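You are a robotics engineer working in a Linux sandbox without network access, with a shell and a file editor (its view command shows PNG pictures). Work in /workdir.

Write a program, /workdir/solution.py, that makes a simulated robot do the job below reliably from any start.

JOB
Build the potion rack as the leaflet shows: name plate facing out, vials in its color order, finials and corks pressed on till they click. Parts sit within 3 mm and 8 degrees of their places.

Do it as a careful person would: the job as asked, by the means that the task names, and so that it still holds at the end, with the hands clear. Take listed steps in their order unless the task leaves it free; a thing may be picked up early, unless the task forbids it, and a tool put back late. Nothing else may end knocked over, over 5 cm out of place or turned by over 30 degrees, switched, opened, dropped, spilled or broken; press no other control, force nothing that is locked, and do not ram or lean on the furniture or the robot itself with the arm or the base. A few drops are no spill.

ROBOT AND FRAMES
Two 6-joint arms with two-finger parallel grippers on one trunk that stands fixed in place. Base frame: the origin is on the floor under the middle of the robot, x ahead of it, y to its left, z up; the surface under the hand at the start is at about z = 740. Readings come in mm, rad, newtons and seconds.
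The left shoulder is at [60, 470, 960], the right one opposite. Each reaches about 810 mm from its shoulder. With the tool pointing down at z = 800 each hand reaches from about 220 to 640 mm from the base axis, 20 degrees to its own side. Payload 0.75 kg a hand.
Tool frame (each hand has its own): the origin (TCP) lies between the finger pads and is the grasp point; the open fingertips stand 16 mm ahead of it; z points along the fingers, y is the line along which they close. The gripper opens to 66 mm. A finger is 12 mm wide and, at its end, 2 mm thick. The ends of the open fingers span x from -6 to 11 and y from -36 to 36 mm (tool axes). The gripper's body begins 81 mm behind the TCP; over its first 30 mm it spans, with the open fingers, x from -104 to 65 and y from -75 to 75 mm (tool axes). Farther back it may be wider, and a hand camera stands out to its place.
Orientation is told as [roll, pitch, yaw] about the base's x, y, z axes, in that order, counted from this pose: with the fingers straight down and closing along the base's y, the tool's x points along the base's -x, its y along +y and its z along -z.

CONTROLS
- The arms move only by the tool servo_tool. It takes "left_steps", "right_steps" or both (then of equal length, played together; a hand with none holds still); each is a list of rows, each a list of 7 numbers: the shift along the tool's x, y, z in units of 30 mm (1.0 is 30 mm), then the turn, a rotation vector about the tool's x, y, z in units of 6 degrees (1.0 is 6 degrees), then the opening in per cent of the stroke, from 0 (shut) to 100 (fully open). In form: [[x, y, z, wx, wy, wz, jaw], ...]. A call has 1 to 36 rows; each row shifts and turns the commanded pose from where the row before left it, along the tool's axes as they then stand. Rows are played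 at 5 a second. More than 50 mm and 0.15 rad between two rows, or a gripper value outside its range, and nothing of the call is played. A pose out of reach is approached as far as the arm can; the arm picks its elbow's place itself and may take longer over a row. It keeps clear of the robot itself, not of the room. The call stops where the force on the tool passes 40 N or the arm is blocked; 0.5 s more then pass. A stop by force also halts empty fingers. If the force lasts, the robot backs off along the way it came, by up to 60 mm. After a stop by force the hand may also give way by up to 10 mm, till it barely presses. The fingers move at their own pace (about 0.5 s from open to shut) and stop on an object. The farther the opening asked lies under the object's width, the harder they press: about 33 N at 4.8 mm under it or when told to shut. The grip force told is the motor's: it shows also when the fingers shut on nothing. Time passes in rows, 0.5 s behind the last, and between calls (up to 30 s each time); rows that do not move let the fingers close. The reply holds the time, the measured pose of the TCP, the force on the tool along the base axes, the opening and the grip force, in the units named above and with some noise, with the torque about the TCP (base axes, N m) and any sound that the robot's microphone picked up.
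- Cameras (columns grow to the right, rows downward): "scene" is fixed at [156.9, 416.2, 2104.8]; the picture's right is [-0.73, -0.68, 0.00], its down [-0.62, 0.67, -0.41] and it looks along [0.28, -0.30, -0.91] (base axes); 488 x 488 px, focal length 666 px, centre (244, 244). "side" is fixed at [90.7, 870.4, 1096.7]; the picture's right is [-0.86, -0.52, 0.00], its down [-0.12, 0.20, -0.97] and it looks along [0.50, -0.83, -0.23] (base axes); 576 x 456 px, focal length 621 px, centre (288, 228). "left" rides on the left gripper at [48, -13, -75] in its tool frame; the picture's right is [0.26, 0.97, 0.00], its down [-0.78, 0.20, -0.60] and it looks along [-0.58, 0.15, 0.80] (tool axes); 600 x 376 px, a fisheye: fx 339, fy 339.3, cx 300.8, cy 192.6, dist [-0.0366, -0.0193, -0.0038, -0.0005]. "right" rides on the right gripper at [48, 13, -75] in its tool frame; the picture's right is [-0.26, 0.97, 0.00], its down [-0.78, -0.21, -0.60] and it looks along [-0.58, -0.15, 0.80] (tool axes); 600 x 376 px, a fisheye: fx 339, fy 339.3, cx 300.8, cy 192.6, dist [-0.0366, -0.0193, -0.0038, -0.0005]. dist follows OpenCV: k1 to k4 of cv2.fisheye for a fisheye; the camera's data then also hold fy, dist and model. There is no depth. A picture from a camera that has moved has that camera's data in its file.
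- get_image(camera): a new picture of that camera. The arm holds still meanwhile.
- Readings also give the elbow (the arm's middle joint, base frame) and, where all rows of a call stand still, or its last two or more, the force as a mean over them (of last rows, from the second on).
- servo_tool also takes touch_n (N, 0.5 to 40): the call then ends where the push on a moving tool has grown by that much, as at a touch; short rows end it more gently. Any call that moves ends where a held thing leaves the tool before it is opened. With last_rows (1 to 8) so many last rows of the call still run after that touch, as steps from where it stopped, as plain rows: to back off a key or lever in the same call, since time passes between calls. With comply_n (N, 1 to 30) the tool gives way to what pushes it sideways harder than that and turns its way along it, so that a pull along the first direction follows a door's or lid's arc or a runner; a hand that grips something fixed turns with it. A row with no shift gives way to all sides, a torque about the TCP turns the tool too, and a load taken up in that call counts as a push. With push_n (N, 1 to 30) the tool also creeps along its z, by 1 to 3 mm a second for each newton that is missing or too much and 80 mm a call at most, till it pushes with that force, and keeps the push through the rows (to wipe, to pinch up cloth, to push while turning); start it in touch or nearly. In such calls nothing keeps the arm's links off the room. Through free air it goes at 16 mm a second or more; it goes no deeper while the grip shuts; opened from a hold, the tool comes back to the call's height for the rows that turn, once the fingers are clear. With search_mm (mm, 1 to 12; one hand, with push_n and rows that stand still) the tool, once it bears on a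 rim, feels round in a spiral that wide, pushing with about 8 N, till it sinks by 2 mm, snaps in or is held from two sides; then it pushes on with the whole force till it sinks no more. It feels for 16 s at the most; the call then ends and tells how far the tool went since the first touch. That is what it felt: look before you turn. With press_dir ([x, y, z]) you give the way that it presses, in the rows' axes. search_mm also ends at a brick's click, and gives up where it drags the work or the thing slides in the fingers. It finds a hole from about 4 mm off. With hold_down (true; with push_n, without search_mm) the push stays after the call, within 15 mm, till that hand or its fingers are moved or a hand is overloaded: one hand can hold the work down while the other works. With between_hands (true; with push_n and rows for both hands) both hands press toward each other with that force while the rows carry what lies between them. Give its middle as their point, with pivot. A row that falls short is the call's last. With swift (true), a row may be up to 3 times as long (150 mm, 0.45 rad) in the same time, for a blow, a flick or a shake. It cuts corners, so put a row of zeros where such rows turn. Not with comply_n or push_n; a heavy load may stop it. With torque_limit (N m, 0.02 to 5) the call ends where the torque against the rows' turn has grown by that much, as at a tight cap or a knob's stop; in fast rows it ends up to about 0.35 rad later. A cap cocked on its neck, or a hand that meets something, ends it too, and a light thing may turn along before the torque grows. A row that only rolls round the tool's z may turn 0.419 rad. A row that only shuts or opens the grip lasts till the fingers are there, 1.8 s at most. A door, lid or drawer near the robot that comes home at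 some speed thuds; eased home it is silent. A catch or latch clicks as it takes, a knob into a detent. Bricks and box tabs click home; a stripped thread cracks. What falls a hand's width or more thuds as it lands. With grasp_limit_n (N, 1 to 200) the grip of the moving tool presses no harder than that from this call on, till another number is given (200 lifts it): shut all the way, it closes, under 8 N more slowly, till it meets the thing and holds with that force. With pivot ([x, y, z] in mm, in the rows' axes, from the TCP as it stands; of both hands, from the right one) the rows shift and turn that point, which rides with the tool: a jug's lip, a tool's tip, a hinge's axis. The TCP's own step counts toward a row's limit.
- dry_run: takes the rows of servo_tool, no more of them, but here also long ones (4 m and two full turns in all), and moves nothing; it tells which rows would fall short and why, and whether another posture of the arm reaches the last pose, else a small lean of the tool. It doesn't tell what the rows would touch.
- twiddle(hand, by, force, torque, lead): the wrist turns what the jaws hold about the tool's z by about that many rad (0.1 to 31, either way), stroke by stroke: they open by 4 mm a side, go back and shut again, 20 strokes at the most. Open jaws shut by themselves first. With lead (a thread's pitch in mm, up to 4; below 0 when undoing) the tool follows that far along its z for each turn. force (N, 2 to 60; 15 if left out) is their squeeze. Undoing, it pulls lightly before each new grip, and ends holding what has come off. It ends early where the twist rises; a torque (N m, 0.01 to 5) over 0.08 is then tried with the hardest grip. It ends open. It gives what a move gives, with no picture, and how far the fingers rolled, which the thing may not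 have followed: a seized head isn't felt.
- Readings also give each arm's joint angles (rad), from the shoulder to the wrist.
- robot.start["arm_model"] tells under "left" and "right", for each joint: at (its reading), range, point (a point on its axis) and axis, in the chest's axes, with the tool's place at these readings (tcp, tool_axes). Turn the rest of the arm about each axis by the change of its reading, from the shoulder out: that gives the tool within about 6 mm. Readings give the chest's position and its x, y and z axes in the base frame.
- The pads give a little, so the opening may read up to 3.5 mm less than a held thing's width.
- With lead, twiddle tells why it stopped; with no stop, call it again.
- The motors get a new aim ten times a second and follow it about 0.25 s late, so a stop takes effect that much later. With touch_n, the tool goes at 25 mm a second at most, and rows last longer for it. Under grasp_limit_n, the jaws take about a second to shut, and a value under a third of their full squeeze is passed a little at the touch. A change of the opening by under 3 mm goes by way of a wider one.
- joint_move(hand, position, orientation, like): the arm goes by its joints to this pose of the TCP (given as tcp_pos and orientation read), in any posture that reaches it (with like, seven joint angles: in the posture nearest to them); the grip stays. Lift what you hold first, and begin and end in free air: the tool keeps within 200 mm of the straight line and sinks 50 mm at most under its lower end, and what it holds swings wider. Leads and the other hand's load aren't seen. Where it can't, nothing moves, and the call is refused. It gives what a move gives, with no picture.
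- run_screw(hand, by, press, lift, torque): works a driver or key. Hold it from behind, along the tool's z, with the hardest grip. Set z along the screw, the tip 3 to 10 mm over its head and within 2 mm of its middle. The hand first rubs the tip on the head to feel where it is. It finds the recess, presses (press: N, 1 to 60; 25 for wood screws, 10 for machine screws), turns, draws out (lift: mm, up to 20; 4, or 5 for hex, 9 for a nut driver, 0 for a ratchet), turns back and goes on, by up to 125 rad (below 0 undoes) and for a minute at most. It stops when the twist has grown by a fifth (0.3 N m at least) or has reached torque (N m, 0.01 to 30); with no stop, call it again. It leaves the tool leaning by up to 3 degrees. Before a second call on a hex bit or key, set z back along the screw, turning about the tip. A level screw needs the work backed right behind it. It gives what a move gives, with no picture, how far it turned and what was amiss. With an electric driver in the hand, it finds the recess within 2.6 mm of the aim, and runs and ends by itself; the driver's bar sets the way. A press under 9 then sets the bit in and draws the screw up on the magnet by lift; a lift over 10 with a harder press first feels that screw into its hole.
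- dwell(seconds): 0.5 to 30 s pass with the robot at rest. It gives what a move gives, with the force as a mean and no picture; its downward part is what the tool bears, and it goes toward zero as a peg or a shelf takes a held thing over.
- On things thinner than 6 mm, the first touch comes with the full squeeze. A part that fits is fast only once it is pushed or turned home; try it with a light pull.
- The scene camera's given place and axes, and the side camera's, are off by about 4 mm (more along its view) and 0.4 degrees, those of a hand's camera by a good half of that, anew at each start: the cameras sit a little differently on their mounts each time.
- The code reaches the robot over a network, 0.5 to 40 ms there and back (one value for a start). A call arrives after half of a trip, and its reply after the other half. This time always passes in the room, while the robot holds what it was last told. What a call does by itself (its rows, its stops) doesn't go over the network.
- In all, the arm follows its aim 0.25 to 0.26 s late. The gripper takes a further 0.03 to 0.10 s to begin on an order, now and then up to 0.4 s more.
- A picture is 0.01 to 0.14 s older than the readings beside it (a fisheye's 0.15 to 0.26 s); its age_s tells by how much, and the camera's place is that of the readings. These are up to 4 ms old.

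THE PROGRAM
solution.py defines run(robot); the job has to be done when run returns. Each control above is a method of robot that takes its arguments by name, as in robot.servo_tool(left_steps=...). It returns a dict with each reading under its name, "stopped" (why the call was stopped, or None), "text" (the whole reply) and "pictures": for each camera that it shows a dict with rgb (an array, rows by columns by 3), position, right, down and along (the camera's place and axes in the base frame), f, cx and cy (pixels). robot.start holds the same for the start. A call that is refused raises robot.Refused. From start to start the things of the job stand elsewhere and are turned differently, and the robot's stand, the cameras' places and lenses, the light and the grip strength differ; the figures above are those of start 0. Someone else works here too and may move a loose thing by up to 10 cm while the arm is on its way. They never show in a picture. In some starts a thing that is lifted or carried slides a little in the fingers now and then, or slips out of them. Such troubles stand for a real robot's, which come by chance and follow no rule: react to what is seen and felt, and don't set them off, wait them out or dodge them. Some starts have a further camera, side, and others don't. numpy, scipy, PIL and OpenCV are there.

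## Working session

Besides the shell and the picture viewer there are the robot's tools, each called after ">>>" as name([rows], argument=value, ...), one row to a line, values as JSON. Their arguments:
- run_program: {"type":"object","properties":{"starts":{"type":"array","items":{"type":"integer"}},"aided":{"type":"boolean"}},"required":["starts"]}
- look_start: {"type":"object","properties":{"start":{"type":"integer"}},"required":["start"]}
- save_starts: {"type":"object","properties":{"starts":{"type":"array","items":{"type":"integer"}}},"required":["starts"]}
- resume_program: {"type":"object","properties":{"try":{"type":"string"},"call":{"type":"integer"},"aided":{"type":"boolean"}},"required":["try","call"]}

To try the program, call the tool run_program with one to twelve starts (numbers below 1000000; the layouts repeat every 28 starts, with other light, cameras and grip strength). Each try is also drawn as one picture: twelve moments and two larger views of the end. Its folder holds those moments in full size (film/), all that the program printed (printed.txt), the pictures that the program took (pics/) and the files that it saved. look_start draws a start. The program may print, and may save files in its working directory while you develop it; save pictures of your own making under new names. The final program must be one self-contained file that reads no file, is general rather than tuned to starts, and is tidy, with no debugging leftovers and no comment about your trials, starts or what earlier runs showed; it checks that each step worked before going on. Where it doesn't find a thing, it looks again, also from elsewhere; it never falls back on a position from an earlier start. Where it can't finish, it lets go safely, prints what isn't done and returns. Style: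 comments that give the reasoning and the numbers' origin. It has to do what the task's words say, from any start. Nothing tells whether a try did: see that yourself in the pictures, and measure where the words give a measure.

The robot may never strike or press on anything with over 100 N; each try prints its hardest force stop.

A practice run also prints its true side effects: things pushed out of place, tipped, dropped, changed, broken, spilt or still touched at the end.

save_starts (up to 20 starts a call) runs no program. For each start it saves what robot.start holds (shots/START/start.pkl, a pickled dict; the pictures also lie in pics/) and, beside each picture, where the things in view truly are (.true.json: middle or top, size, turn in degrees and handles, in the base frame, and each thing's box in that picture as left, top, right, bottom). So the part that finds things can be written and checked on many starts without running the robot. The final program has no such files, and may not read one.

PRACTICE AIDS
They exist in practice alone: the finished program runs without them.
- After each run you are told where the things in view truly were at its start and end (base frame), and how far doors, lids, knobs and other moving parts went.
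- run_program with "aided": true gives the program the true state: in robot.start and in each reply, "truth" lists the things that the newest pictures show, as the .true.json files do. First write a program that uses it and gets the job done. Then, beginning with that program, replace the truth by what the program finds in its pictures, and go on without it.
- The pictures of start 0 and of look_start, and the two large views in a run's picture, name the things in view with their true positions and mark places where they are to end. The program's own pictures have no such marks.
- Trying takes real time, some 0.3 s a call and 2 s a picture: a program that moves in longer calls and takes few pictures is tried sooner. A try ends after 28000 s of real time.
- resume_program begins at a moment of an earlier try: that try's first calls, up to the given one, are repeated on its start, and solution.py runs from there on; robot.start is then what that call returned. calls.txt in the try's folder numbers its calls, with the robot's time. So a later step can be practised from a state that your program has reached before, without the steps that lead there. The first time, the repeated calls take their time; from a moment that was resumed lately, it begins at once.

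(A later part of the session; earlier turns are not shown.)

```bash
cd /workdir; for s in 4 6; do grep -v "  look" runs/014_start$s/log.txt | cut -c1-150 | awk '/SETBACK/{n++} n<2' | grep "PLAN\|dip\|left \[\|gripped\|stuck\|SETB\|TEXT"; echo; done
```

```text
  30    50 == PLAN plate [90.0 -205.0 771.0] tilt 0 right cost 1.2 pick [90.0 -211.2 787.2] h90 t22 put [-39.9 -6.4 794.7] h89 t22 SEAT 0.0s
  37    75 gripped 3.70
  46    92 dip [-0.4 -1.5 -3.4 | -3.8 -7.0 0.1] [-1.9 -2.2 4.0] True
  57   106 left [1.0 1.2 -0.5 | -0.9 -1.5 0.5] rack [-0.5 0.2 -0.0 | 0.0 0.0 0.0] fit#3 [56, 57] share 0.73 n 37 [-0.3 1.6 -0.6 | -0.9 -1.3 0.5]
  57   106 == PLAN post [-119.2 -58.8 784.0] tilt 0 left cost 0.0 pick [-117.3 -56.5 792.0] h-108 t0 put [-1.0 125.2 799.0] h140 t0 SEAT 0.4s
  65   123 gripped 18.40
  79   143 stuck [-0.2 -0.3 -0.8 | 0.2 -0.3 -3.5] [0.4 0.8 2.8]
  80   145 dip [-0.6 0.1 -2.7 | 0.3 -0.3 -3.7] [0.6 -0.3 1.6] True
  90   154 left [-0.2 -0.1 -0.4 | 0.0 -0.5 0.0] rack [0.0 0.8 -0.0 | -0.0 0.0 0.3] fit#7 [89, 90] share 0.81 n 134 [0.0 -0.4 -0.4 | -1.1 -1.6 -0.0]
  90   154 == PLAN post [218.8 279.2 773.0] tilt 0 left cost 3.3 pick [210.9 278.6 777.3] h4 t37 put [-5.2 -116.0 795.3] h-41 t37 SEAT 0.1s
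  96   172 gripped 18.20
 106   191 stuck [0.5 -0.7 -1.6 | 0.5 -0.2 -1.4] [-4.0 4.8 5.4]
 107   193 dip [-0.5 0.8 -6.3 | 1.0 0.2 -1.6] [-4.4 5.1 1.8] True
 117   203 left [1.6 1.6 -1.9 | 0.5 0.1 -0.0] rack [-1.0 0.6 -0.0 | 0.0 0.0 0.2] fit#11 [116, 117] share 0.77 n 92 [0.9 0.9 -1.4 | 1.0 0.1 0.0]
 117   203 == PLAN post [1.0 -120.1 789.1] tilt 0 right cost 0.0 pick [1.3 -123.2 797.1] h95 t0 put [-1.7 -124.2 799.0] h169 t0 SEAT 0.1s
 123   222 gripped 18.30
 130   235 stuck [-0.7 0.4 -1.0 | -0.0 0.6 0.0] [-4.9 -3.6 6.0]
 131   237 dip [-0.7 0.4 -1.0 | 0.0 0.7 -0.1] [-3.8 -3.1 7.7] False
 143   249 dip [-1.0 -1.7 -7.2 | -0.6 1.0 -5.1] [-1.9 -1.1 1.9] True
 152   256 left [2.0 -1.6 -1.6 | -0.6 -2.1 0.0] rack [-1.6 0.5 -0.0 | -0.0 0.0 -0.1] fit#16 [151, 152] share 0.64 n 106 [0.6 -0.8 -0.8 | -0.1 -2.8 0.0
 152   256 == PLAN post [-0.9 -122.7 789.4] tilt 2 right cost 0.0 pick [-4.1 -121.7 797.3] h-17 t2 put [-4.6 -122.1 799.0] h-162 t0 SEAT 0.1s
 160   288 gripped 17.90
 168   302 stuck [-0.4 -1.2 -1.7 | -0.0 0.3 -5.8] [-5.0 -4.2 4.4]
 169   304 dip [1.8 -0.4 -2.0 | 0.1 0.1 -6.0] [0.8 0.7 9.1] True
 184   320 left [0.6 -2.4 -1.0 | -2.7 -1.0 0.0] rack [-1.8 0.1 -0.0 | 0.0 0.0 -0.4] fit#21 [183, 184] share 0.62 n 91 [-0.1 -0.4 -0.5 | -2.3 -2.0 0.0]
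 184   320 == PLAN post [-2.5 -122.8 789.9] tilt 2 right cost 0.0 pick [-3.8 -119.7 797.8] h-68 t2 put [-3.5 -124.8 799.0] h175 t0 SEAT 0.1s
 192   338 gripped 18.10
 202   368 stuck [-0.1 -0.4 2.4 | -0.4 0.0 -4.4] [-2.6 -1.2 7.2]
 203   369 dip [-0.2 -0.2 2.4 | -0.4 0.2 -4.5] [-4.6 -4.8 6.7] False
 212   379 stuck [0.8 1.4 -0.5 | -0.4 -0.6 5.0] [-4.7 -4.1 3.4]
 213   380 dip [1.2 1.8 -0.6 | -0.6 -0.7 5.0] [-5.1 -5.6 5.5] False
 218   385 stuck [-0.3 -0.6 -0.6 | -0.9 0.4 -1.8] [-0.9 -0.8 1.8]
 219   387 dip [-0.5 -0.7 -3.1 | -0.9 0.6 -1.5] [2.0 1.2 1.5] True
 228   395 left [-0.5 0.1 -1.0 | -0.1 0.4 0.0] rack [-3.9 -0.6 -0.0 | 0.0 0.0 -0.9] fit#27 [227, 228] share 0.71 n 120 [-0.1 0.2 -1.4 | -0.0 0.3 0.0]
 228   395 == PLAN rail [120.0 25.0 765.0] tilt 0 left cost 3.7 pick [112.9 46.5 776.8] h0 t29 put [-10.7 21.0 821.8] h0 t29 SEAT 0.1s
 235   412 gripped 19.60
 235   412 !! SETBACK the rail was not caught

  30    50 == PLAN plate [90.0 -205.0 771.0] tilt 0 right cost 2.9 pick [90.0 -203.2 789.3] h90 t7 put [-40.0 1.7 796.8] h89 t7 SEAT 0.0s
  34    71 gripped 3.90
  43    87 dip [0.3 -1.4 -2.6 | -4.4 -6.0 0.3] [-2.7 -3.8 2.9] True
  67   110 left [0.3 0.0 -0.2 | 0.2 -1.2 0.3] rack [0.6 0.9 -0.0 | 0.0 0.0 -0.2] fit#6 [66, 67] share 0.81 n 109 [-0.1 0.0 0.1 | 0.2 -0.7 0.3]
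  67   110 == PLAN post [-145.3 109.4 784.0] tilt 0 right cost 0.1 pick [-146.0 105.3 791.5] h79 t7 put [-3.7 -119.9 798.5] h-16 t7 SEAT 0.3s
  74   129 gripped 18.00
  82   151 stuck [-0.5 -0.0 -1.6 | -0.1 0.4 -0.1] [-3.6 -2.8 6.8]
  83   153 dip [-0.1 0.1 -1.9 | -0.1 0.5 -0.2] [0.8 0.7 7.5] False
  94   162 left [1.4 -2.9 -2.3 | -0.1 1.1 0.0] rack [0.2 -0.2 -0.0 | 0.0 0.0 -0.4] fit#11 [93, 94] share 0.58 n 73 [-1.1 2.0 0.9 | 0.5 -2.3 -0.0]
  94   162 == PLAN post [1.4 -125.1 788.7] tilt 1 right cost 0.0 pick [4.5 -124.8 796.6] h-175 t1 put [0.9 -124.7 799.0] h110 t0 SEAT 0.3s
 100   180 gripped 18.40
 107   194 stuck [-0.1 -0.0 -1.1 | -0.2 0.3 0.0] [-2.4 -1.9 1.1]
 108   196 dip [-1.1 2.9 -2.6 | 0.0 0.6 0.2] [-2.0 -2.6 7.6] True
 120   209 stuck [0.8 0.4 -1.5 | 0.3 -0.0 -1.4] [-5.6 -4.3 5.4]
 121   211 dip [-0.3 -0.7 -6.6 | -0.0 0.3 -1.7] [2.0 1.3 1.7] True
 131   220 left [-0.1 0.1 -0.5 | 0.4 0.5 0.0] rack [0.6 -0.4 -0.0 | 0.0 0.0 -0.4] fit#16 [130, 131] share 0.62 n 120 [-0.2 -0.0 -0.3 | -0.5 -0.3 0.0]
 131   220 == PLAN post [-186.1 232.3 773.0] tilt 0 left cost 1.1 pick [-190.1 227.6 779.2] h49 t22 put [-1.6 127.1 797.2] h-61 t22 SEAT 0.1s
 135   229 gripped 18.10
 143   254 stuck [-0.0 -0.7 -0.5 | 0.1 0.2 0.1] [-7.1 4.8 7.7]
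 144   256 dip [0.3 -0.8 -0.5 | -0.1 0.2 0.0] [-1.8 1.9 8.1] False
 153   264 stuck [0.5 -1.2 -0.4 | -0.1 0.5 0.1] [-6.7 6.4 6.3]
 154   266 dip [0.8 -1.4 -0.4 | -0.2 0.6 0.3] [-3.8 2.5 7.9] False
 159   271 dip [-0.2 0.4 -2.2 | -0.1 0.8 2.2] [0.6 -0.9 2.0] True
 168   278 left [1.4 2.1 -1.6 | 0.8 -0.4 -0.0] rack [1.3 -0.6 -0.0 | 0.0 0.0 -0.3] fit#22 [167, 168] share 0.78 n 114 [0.8 2.1 -1.9 | -0.3 -1.0 -0.0]
 168   278 == PLAN post [3.1 123.0 789.4] tilt 0 left cost 1.1 pick [2.9 129.1 795.6] h-88 t21 put [-1.0 126.9 797.2] h-62 t22 SEAT 0.1s
 172   286 gripped 18.20
 186   302 stuck [0.8 0.2 -0.8 | 0.1 0.4 1.1] [-6.4 6.2 3.3]
 187   304 dip [0.9 -0.2 -1.2 | -0.0 0.5 1.1] [0.4 -0.4 4.6] False
 192   308 dip [-1.3 0.9 -5.1 | 0.5 0.4 -0.4] [-3.2 2.5 2.6] True
 201   316 left [0.6 0.3 0.8 | 3.4 -1.5 -0.0] rack [0.8 -0.1 -0.0 | 0.0 0.0 0.1] fit#27 [200, 201] share 0.72 n 120 [-0.4 -1.5 0.6 | 3.0 -1.2 0.0]
 201   316 !! SETBACK no way to bring the rail to its place
```

```bash
cd /workdir && wc -l src/*.py dev/*.py && cat src/00_head.py src/10_shapes.py src/20_kit.py
```

```text
   101 src/00_head.py
   216 src/10_shapes.py
   116 src/20_kit.py
   228 src/30_vision.py
   220 src/35_find.py
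   305 src/40_arm.py
   227 src/50_cell.py
   154 src/60_plan.py
   280 src/70_job.py
    39 dev/base0.py
    25 dev/e1.py
    24 dev/e2.py
    14 dev/e3.py
    24 dev/e4.py
    27 dev/e5.py
    16 dev/e6.py
    99 dev/hooks.py
    14 dev/kin0.py
    88 dev/log.py
   130 dev/track0.py
  2347 total
"""Build the potion rack: name plate, posts, rail, finials, vials, corks.

All lengths are mm and all angles rad, unless a name or a comment says degrees.
"World" is the frame of the work board: its origin lies under the middle of the rack base's
row of holes, x points away from the robot, y to its left, and z is the height over the floor.
"""
import collections
import copy
import functools
import itertools

import cv2
import numpy as np
from scipy.spatial.transform import Rotation

DEG = np.pi / 180
UP = np.array([0.0, 0.0, 1.0])


# ---------------------------------------------------------------------------------------------
# Poses, as 4 x 4 matrices
# ---------------------------------------------------------------------------------------------

def norm(v):
    return np.linalg.norm(v, axis=-1)


def unit(v):
    v = np.asarray(v, float)
    return v / (norm(v)[..., None] + 1e-12)


def angle_between(a, b):
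    return float(np.arccos(np.clip(unit(a) @ unit(b), -1, 1)))


def wrap(a):
    return (a + np.pi) % (2 * np.pi) - np.pi


def rot_about(axis, a):
    """The rotation about a coordinate axis; like the next few, it takes arrays of angles or poses too."""
    i, j, R = (axis + 1) % 3, (axis + 2) % 3, np.zeros((*np.shape(a), 3, 3))
    R[..., axis, axis], R[..., i, i], R[..., j, j], R[..., j, i], R[..., i, j] = 1, np.cos(a), np.cos(a), np.sin(a), -np.sin(a)
    return R


rot_x, rot_y, rot_z = (functools.partial(rot_about, axis) for axis in range(3))


def rot(vector):
    return cv2.Rodrigues(np.array(vector, float))[0]


def rot_vector(R):
    return Rotation.from_matrix(R).as_rotvec()


def pose(position=(0, 0, 0), R=np.eye(3)):
    T = np.zeros((*np.broadcast_shapes(np.shape(position)[:-1], R.shape[:-2]), 4, 4))
    T[..., :3, :3], T[..., :3, 3], T[..., 3, 3] = R, position, 1
    return T


def turned(R):
    return pose(R=R)


def inverse(T):
    return pose(-T[:3, :3].T @ T[:3, 3], T[:3, :3].T)


def apply(T, points):
    moved = np.asarray(points, float) @ T[..., :3, :3].swapaxes(-1, -2)
    return moved + (T[:3, 3] if T.ndim == 2 else T[..., None, :3, 3])


def shifted(T, by):
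    return pose(T[..., :3, 3] + by, T[..., :3, :3])


def motion(step, pivot):
    """The rigid motion that turns by step[3:] about the pivot and then shifts by step[:3]."""
    R = rot(step[3:])
    return pose(pivot + step[:3] - R @ pivot, R)


def difference(A, B):
    """Shift and rotation vector that take pose B to pose A."""
    return np.r_[A[:3, 3] - B[:3, 3], rot_vector(A[:3, :3] @ B[:3, :3].T)]


def turn_onto(a, b):
    """The smallest rotation that takes direction a to direction b."""
    axis = np.cross(a, b)
    return rot(unit(axis if norm(axis) > 1e-9 else np.cross(a, (0.3, 0.9, 0.1))) * angle_between(a, b))


def spread(shift, turn):
    """Covariance of a pose from its standard deviations along and about x, y, z."""
    return np.diag(np.r_[np.broadcast_to(shift, 3), np.broadcast_to(turn, 3)] ** 2 + 1e-10)


# ---------------------------------------------------------------------------------------------
# Shapes. Each can be hit by rays, list its edges and tell a point's distance, in its own frame.
# ---------------------------------------------------------------------------------------------

def tint(rgb):
    """Red and blue against green, and brightness, as logarithms; the 25 calms the grain of dark pixels."""
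    rgb = np.asarray(rgb, np.float32) + 25
    return np.log(np.stack([rgb[..., 0] / rgb[..., 1], rgb[..., 2] / rgb[..., 1], rgb.mean(-1)], -1))


class Material:
    """`lit` is its RGB lit from above, `usual` its median RGB over all sides. `spreads` are the
    standard deviations of its tint: along its hue, across its hue, and in brightness."""

    def __init__(self, lit, usual, spreads):
        self.lit, self.mean, self.spreads = np.array(lit, float), tint(usual), np.float32(spreads)
        a, b = unit(self.mean[:2])
        self.axes = np.float32([[a, -b, 0], [b, a, 0], [0, 0, 1]])

    def likelihood(self, tints):
        """Student's densities, whose long tails allow for shadows and glints.
        Haze and grain of a few levels of RGB blur the hue the more, the darker the pixel."""
        variances = self.spreads ** 2 + np.exp(-2 * tints[..., 2:]) * np.float32([4, 1.2, 0]) ** 2
        z = ((tints - self.mean) @ self.axes) ** 2 / variances
        return 1 / (np.sqrt(variances.prod(-1)) * (1 + (z[..., 0] + z[..., 1]) / 6) ** 4 * (1 + z[..., 2] / 3) ** 2)


class Block:
    """A box, or a wedge where `top` gives other x and y spans for its upper face.

    holes are (x, y, radius, depth) and slots (x span, y span), both in the upper face.
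    pitch is the distance between edge samples, or None where the edges are not to be matched.
    """

    def __init__(self, x, y, z, material, top=None, holes=(), slots=(), pitch=4.0):
        self.material, self.holes, self.slots, self.z = material, holes, slots, z
        rings = [np.array([(a[i], b[j], h) for i, j in ((0, 0), (1, 0), (1, 1), (0, 1))], float)
                 for (a, b), h in zip(((x, y), top or (x, y)), z)]
        self.corners = np.vstack(rings)
        low, high = rings
        sides = unit(np.cross(np.roll(low, -1, 0) - low, high - low))
        self.normals = np.vstack([sides, -UP, UP])
        self.levels = np.r_[(sides * low).sum(1), -z[0], z[1]]
        lines = [(low[i], high[i]) for i in range(4)]
        for sx, sy in slots:
            rings.append(np.array([(sx[i], sy[j], z[1]) for i, j in ((0, 0), (1, 0), (1, 1), (0, 1))], float))
        lines += [(ring[i - 1], ring[i]) for ring in rings for i in range(4)]
        curves = [line_samples(a, b, pitch) for a, b in lines if pitch]
        curves += [circle_samples((hx, hy, z[1]), r, 20 if r > 10 else 14) for hx, hy, r, _ in holes]
        self.samples = np.vstack(curves) if curves else np.zeros((0, 6))

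    def edges(self, eye):
        return self.samples

    def hit(self, eye, rays, up):
        slope = rays @ self.normals.T
        t = (self.levels - self.normals @ eye) / np.where(abs(slope) < 1e-9, 1e-9, slope)
        entry = np.where(slope < 0, t, -np.inf)
        face, near = entry.argmax(1), entry.max(1)
        found = (near > 0) & (near < np.where(slope > 0, t, np.inf).min(1))
        light = shade(self.normals @ up)[face]
        at = eye[:2] + np.where(found, near, 0)[:, None] * rays[:, :2]
        drift = rays[:, :2] / np.maximum(-rays[:, 2:], 1e-3)
        for x, y, radius, depth in self.holes:
            inside = (face == 5) & (norm(at - (x, y)) < radius)
            floor = inside & (norm(at + depth * drift - (x, y)) < radius)
            light = np.where(floor, 0.85 if depth < 4 else 0.5, np.where(inside, 0.4, light))
            if depth >= self.z[1] - self.z[0]:
                found &= ~floor
        for x, y in self.slots:
            inside = (face == 5) & (at[:, 0] > x[0]) & (at[:, 0] < x[1]) & (at[:, 1] > y[0]) & (at[:, 1] < y[1])
            light = np.where(inside, 0.3, light)
        return np.where(found, near, np.inf), light[:, None] * self.material.lit

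    def distance(self, points):
        out = points @ self.normals.T - self.levels
        gap = norm(np.maximum(out, 0)) + np.minimum(out.max(-1), 0)
        for x, y, radius, depth in self.holes:
            floor = self.z[1] - depth if depth < self.z[1] - self.z[0] else -np.inf
            gap = np.maximum(gap, np.minimum(radius - norm(points[..., :2] - (x, y)), points[..., 2] - floor))
        return gap

    def shell(self, pitch):
        """Points all over the surface."""
        c = self.corners[[0, 4, 3, 7, 1, 5, 2, 6]].reshape(2, 2, 2, 3)
        steps = [np.linspace(0, 1, int(norm(np.diff(c, axis=k)).mean() / pitch) + 2) for k in range(3)]
        mix = np.array([w for w in itertools.product(*steps) if {0, 1} & set(w)])
        return np.einsum('ni,nj,nk,ijkd->nd', *(np.c_[1 - w, w] for w in mix.T), c)


class Lathe:
    """A turned solid about z, from its profile of (z, radius) pairs, bottom to top."""

    def __init__(self, profile, material):
        self.material = material
        self.profile = np.array([(profile[0][0], 0), *profile, (profile[-1][0], 0)], float)
        z, r = self.profile.T
        self.corners = np.array(list(itertools.product((-r.max(), r.max()), (-r.max(), r.max()), (z[0], z[-1]))))
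        self.rims = np.vstack([circle_samples((0, 0, h), radius, int(8 + 2 * radius))
                               for h, radius in profile if radius > 1])
        self.z0, self.r0, self.dz, self.dr = z[:-1], r[:-1], np.diff(z), np.diff(r)

    def edges(self, eye):
        """The rims, and on each cone the two lines along which the line of sight grazes it."""
        curves = [self.rims]
        for z, r, dz, dr in zip(self.z0, self.r0, self.dz, self.dr):
            graze = (r + dr / dz * (eye[2] - z)) / (norm(eye[:2]) + 1e-9) if dz > 0 else 1
            if abs(graze) < 1:
                for a in np.arctan2(eye[1], eye[0]) + np.arccos(graze) * np.array([-1, 1]):
                    out = np.array([np.cos(a), np.sin(a), 0])
                    curves.append(line_samples(out * r + UP * z, out * (r + dr) + UP * (z + dz), 1.5))
        return np.vstack(curves)

    def hit(self, eye, rays, up):
        # Each piece of the profile is taken as a cone: ray and cone meet at the roots of a quadratic.
        dz = np.maximum(self.dz, 1e-3)
        k = self.dr / dz
        radius, growth = self.r0 + k * (eye[2] - self.z0), rays[:, 2:] * k
        a = (rays[:, :2] ** 2).sum(1)[:, None] - growth ** 2
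        b = (rays[:, :2] @ eye[:2])[:, None] - radius * growth
        square = b * b - a * (eye[:2] @ eye[:2] - radius ** 2)
        t = (-b - np.sqrt(np.maximum(square, 0))) / np.where(abs(a) < 1e-12, 1e-12, a)
        along = (eye[2] + t * rays[:, 2:] - self.z0) / dz
        t = np.where((square > 0) & (t > 0) & (along >= 0) & (along <= 1), t, np.inf)
        piece, near = t.argmin(1), t.min(1)
        outward = unit(eye[:2] + np.minimum(near, 1e4)[:, None] * rays[:, :2])
        normals = unit(np.c_[outward, -k[piece]])
        return near, shade(normals @ up)[:, None] * self.material.lit

    def distance(self, points):
        z, r = points[..., 2:] - self.z0, norm(points[..., :2])[..., None] - self.r0
        along = np.clip((z * self.dz + r * self.dr) / (self.dz ** 2 + self.dr ** 2 + 1e-9), 0, 1)
        gap = np.hypot(z - along * self.dz, r - along * self.dr).min(-1)
        inside = norm(points[..., :2]) < np.interp(points[..., 2], *self.profile.T, left=0, right=0)
        return np.where(inside, -gap, gap)

    def shell(self, pitch):
        z, r = self.profile[1:-1].T
        return np.vstack([circle_samples((0, 0, h), np.interp(h, z, r), 10)[:, :3]
                          for h in np.linspace(z[0], z[-1], int(np.ptp(z) / pitch) + 2)])


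def shade(upness):
    """The light comes from above: upright faces show a good half of a level face's brightness."""
    return np.clip(0.58 + 0.42 * upness, 0.4, 1)


def line_samples(a, b, pitch):
    """Points along a line, each with its direction."""
    n = max(1, int(norm(b - a) / pitch))
    return np.c_[a + np.outer((np.arange(n) + 0.5) / n, b - a), np.tile(unit(b - a), (n, 1))]


def circle_samples(centre, radius, n):
    a = np.arange(n) * 2 * np.pi / n
    return np.c_[centre + radius * np.c_[np.cos(a), np.sin(a), 0 * a], -np.sin(a), np.cos(a), 0 * a]


class Thing:
    """Shapes at a pose T. `looks` is what the cameras see of it, where that differs (glass)."""

    def __init__(self, kind, shapes, T=np.eye(4), looks=None):
        self.kind, self.shapes, self.T = kind, shapes, T
        self.looks = shapes if looks is None else looks
        self.material = self.looks[0].material
        self.corners = np.vstack([s.corners for s in shapes])
        self.middle = (self.corners.min(0) + self.corners.max(0)) / 2
        self.radius = norm(self.corners - self.middle).max()

    @property
    def centre(self):
        return apply(self.T, self.middle)

    @property
    def axis(self):
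        return self.T[:3, 2]

    def at(self, T):
        other = copy.copy(self)
        other.T = T
        return other

    def distance(self, points):
        local = apply(inverse(self.T), points)
        return np.min([s.distance(local) for s in self.shapes], 0)


def gaps(points, things, far=25.0):
    """How far each point is from the nearest of the things, or `far` if it is farther."""
    flat = points.reshape(-1, 3)
    found, low, high = np.full(len(flat), far), flat.min(0), flat.max(0)
    for thing in things:
        corners = apply(thing.T, thing.corners)
        a, b = corners.min(0) - far, corners.max(0) + far
        if (a < high).all() and (b > low).all():
            near = np.nonzero(flat[:, 2] < b[2])[0]
            for k in (1, 0):
                near = near[(flat[near, k] > a[k]) & (flat[near, k] < b[k])]
            found[near] = np.minimum(found[near], thing.distance(flat[near]))
    return found.reshape(points.shape[:-1])


def trace(things, eye, rays):
    """For each ray: how far it gets, the colour that it meets and the index of that thing."""
    depth, which = np.full(len(rays), np.inf), np.full(len(rays), -1)
    colour = np.tile(CLUTTER.lit, (len(rays), 1))
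    for index, thing in enumerate(things):
        towards = thing.centre - eye
        near = np.nonzero(norm(towards - (rays @ towards)[:, None] * rays) < thing.radius)[0]
        for shape in thing.looks if len(near) else ():
            t, c = shape.hit(apply(inverse(thing.T), eye), rays[near] @ thing.T[:3, :3], thing.T[2, :3])
            first = t < depth[near]
            depth[near[first]], colour[near[first]], which[near[first]] = t[first], c[first], index
    return depth, colour, which


# ---------------------------------------------------------------------------------------------
# The kit and the work place. Sizes and colours are measured from pictures of them.
# ---------------------------------------------------------------------------------------------

MAT = Material((190, 203, 205), (185, 198, 200), (0.012, 0.011, 0.2))
TABLE = Material((195, 172, 128), (185, 163, 121), (0.026, 0.012, 0.2))
PINE = Material((208, 177, 129), (175, 147, 104), (0.035, 0.018, 0.3))
WALNUT = Material((150, 114, 82), (120, 91, 65), (0.045, 0.018, 0.3))
DARK_WOOD = Material((130, 95, 66), (81, 59, 40), (0.06, 0.02, 0.22))
CORK = Material((190, 152, 98), (145, 113, 71), (0.028, 0.014, 0.3))
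BRASS = Material((190, 135, 25), (138, 98, 21), (0.18, 0.045, 0.2))
BLACK = Material((45, 45, 45), (36, 34, 31), (0.06, 0.04, 0.3))
INK = Material((85, 75, 60), (55, 48, 38), (0.06, 0.04, 0.3))
PAPER = Material((235, 235, 228), (215, 215, 207), (0.04, 0.02, 0.2))
CLUTTER = Material((130, 110, 80), (120, 103, 76), (0.2, 0.12, 0.5))        # whatever else there is
POTIONS = dict(red=Material((200, 55, 50), (128, 58, 52), (0.2, 0.08, 0.2)),
               yellow=Material((215, 185, 40), (160, 133, 44), (0.24, 0.045, 0.22)),
               green=Material((55, 155, 70), (60, 108, 59), (0.19, 0.1, 0.18)),
               blue=Material((50, 98, 195), (58, 81, 124), (0.19, 0.07, 0.22)),
               purple=Material((130, 68, 175), (93, 63, 111), (0.2, 0.06, 0.2)))

TABLE_Z, MAT_Z, BASE_Z = 740.0, 751.0, 769.0
TABLE_EDGE = -204.0
SEAT_Y = 43.0 * np.array([2, 1, 0, -1, -2])     # the leaflet's order, red to purple, runs left to right
POST_Y = np.array([122.0, -122.0])
SLOT_X = -40.0


def bar(x, y, top, material, **cuts):
    return Thing('bar', [Block(x, y, (MAT_Z, top), material, **cuts)])


def basket(side):
    """A cloth basket beside the board, with round corners; the cloth is heaped over its rim."""
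    def span(near, far):
        return sorted((side * near, side * far))
    body = [Block((63, 307), span(388, 651), (TABLE_Z, 786), CLUTTER),
            Block((92, 278), span(359, 651), (TABLE_Z, 786), CLUTTER),
            Block((90, 280), span(390, 620), (786, 820), CLUTTER, top=((130, 240), span(440, 570)))]
    corner = Lathe([(TABLE_Z, 29), (786, 29)], CLUTTER)
    return [Thing('basket', body)] + [Thing('basket', [corner], pose((x, side * 388, 0))) for x in (92, 278)]


TABLE_TOP = Thing('table', [Block((TABLE_EDGE, 600), (-650, 650), (705, TABLE_Z), TABLE, pitch=None)])
BOARD = Thing('board', [Block((-153, 163), (-329, 329), (TABLE_Z, MAT_Z - 1), PINE, pitch=None)])
WORK_MAT = Thing('board', [Block((-150.3, 160.6), (-326.1, 326.1), (MAT_Z - 1, MAT_Z), MAT)])
HOLDERS = [bar((90.3, 150.3), (105.2, 114.8), 761, PINE), bar((90.3, 150.3), (-64.8, -55.2), 761, PINE),
           bar((78.3, 102.2), (-255, -155), 759, PINE),
           bar((-135, 145), (-305.3, -275.3), 758.7, PINE, holes=[(5 + 60 * i, -290.3, 7.7, 4) for i in range(-2, 3)]),
           bar((-140, 150), (268, 312), 767, PINE, holes=[(5 + 60 * i, 290, 14, 13) for i in range(-2, 3)]),
           bar((-85, 25), (195, 225), 764, PINE, holes=[(x, 210, 5.6, 10) for x in (5, -65)])]
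FIXTURES = [TABLE_TOP, BOARD, WORK_MAT, *HOLDERS]
BASKETS = basket(1) + basket(-1)
# An A3 card that leans back by 30 degrees behind the board; the pose is where the search begins.
LEAFLET = Thing('leaflet', [Block((0, 2), (-210, 210), (0, 297), PAPER, pitch=6.0)],
                pose((220, 0, TABLE_Z + 1), rot_y(30 * DEG)))

BASE = bar((-53, 35), (-140, 140), BASE_Z, WALNUT, slots=[((SLOT_X - 2.9, SLOT_X + 2.9), (-40.5, 40.5))],
           holes=[(0, y, 13.7, 3) for y in SEAT_Y] + [(0, y, 5.2, 12) for y in POST_Y])
RAIL = Thing('rail', [Block((-22, 22), (-140, 140), (0, 8), WALNUT,
                            holes=[(0, y, 13.7, 8) for y in SEAT_Y] + [(0, y, 5.2, 8) for y in POST_Y])],
             pose((120, 25, 761)))
PLAQUE = Block((-2.5, 2.5), (-40, 40), (0, 34), BRASS)
LABEL = Block((-2.7, -2.4), (-36, 36), (11, 31), INK, pitch=3.0)        # the name, on the face that looks out
PLATE = Thing('plate', [PLAQUE], pose((90, -205, 754)), looks=[PLAQUE, LABEL])
POST = Thing('post', [Lathe([(0, 3.5), (1.5, 4.6), (11, 4.6), (11, 9.8), (17.5, 9.8), (19, 7.6), (25, 9), (31.5, 9.6),
                             (35.5, 8.9), (39, 7.2), (40.5, 9.8), (48, 9.8), (48, 4.6), (64.5, 4.6), (66, 3.4)],
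                            DARK_WOOD)])
FINIAL = Thing('finial', [Lathe([(0, 11), (13.5, 12), (21, 10), (27, 6.3), (30.2, 2.6), (31, 0.5)], BRASS)])
STOPPER = Thing('cork', [Lathe([(0, 4.8), (3, 6.3), (10, 6.5), (10, 10.4), (23, 10.5), (24, 9.6)], CORK)])
VIALS = {name: Thing(name, [Lathe([(0, 13), (72, 13), (77, 9.7), (88, 10.3)], MAT)],
                     looks=[Lathe([(2.5, 10.6), (66, 10.6)], potion)])
         for name, potion in POTIONS.items()}
ROUND_PARTS = [*VIALS.values(), *[FINIAL] * 2, *[POST] * 2, *[STOPPER] * 5]
ROUND = {part.kind: part for part in ROUND_PARTS}


def fingers(opening):
    """The two fingers in the tool's frame: wedges from the knuckles to 16 mm ahead of the TCP."""
    def across(side, inner, outer):
        return sorted((side * (opening / 2 + inner), side * (opening / 2 + outer)))
    shapes = []
    for side in (-1, 1):
        shapes.append(Block((-24.3, 20.3), across(side, 6, 29.3), (-45, 16), BLACK,
                            top=((-1.8, 8.1), across(side, 0, 2.3)), pitch=1.0))
        shapes.append(Block((-29, 31), across(side, 4, 28), (-80, -41), BLACK, pitch=None))
    return Thing('fingers', shapes)


# The rest of the hand: its body, the camera (on one side or the other) and the block across from it.
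HAND_BODY = [Block(x, y, z, BLACK, pitch=None) for x, y, z in (((-36, 28), (-75, 75), (-150, -81)),
                                                             ((28, 67), (-26, 26), (-112, -71)),
                                                             ((-104, -36), (-23, 23), (-152, -104)),
                                                             ((-38, 38), (-38, 38), (-230, -150)))]


LIMB = Thing('limb', [Lathe([(0, 42), (300, 42)], BLACK)])
TRUNK = Thing('trunk', [Block((-200, 100), (-350, 350), (0, 1300), BLACK, pitch=None)])       # in the base frame


@functools.cache
def hand(opening):
    return Thing('hand', [*fingers(opening).shapes, *HAND_BODY])


def ground(places, things):
    """The height of the board and the bars on it at these places (x, y), down to the floors of their holes."""
    height = np.full(places.shape[:-1], TABLE_Z)
    for thing in (t for t in things if t.kind in ('board', 'bar')):
        block, at = thing.shapes[0], (places[..., :2] - thing.T[:2, 3]) @ thing.T[:2, :2]
        height = np.where(((at > block.corners[0, :2]) & (at < block.corners[2, :2])).all(-1), block.z[1], height)
        for x, y, radius, depth in block.holes:
            height = height - depth * (norm(at - (x, y)) < radius)
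    return height
```

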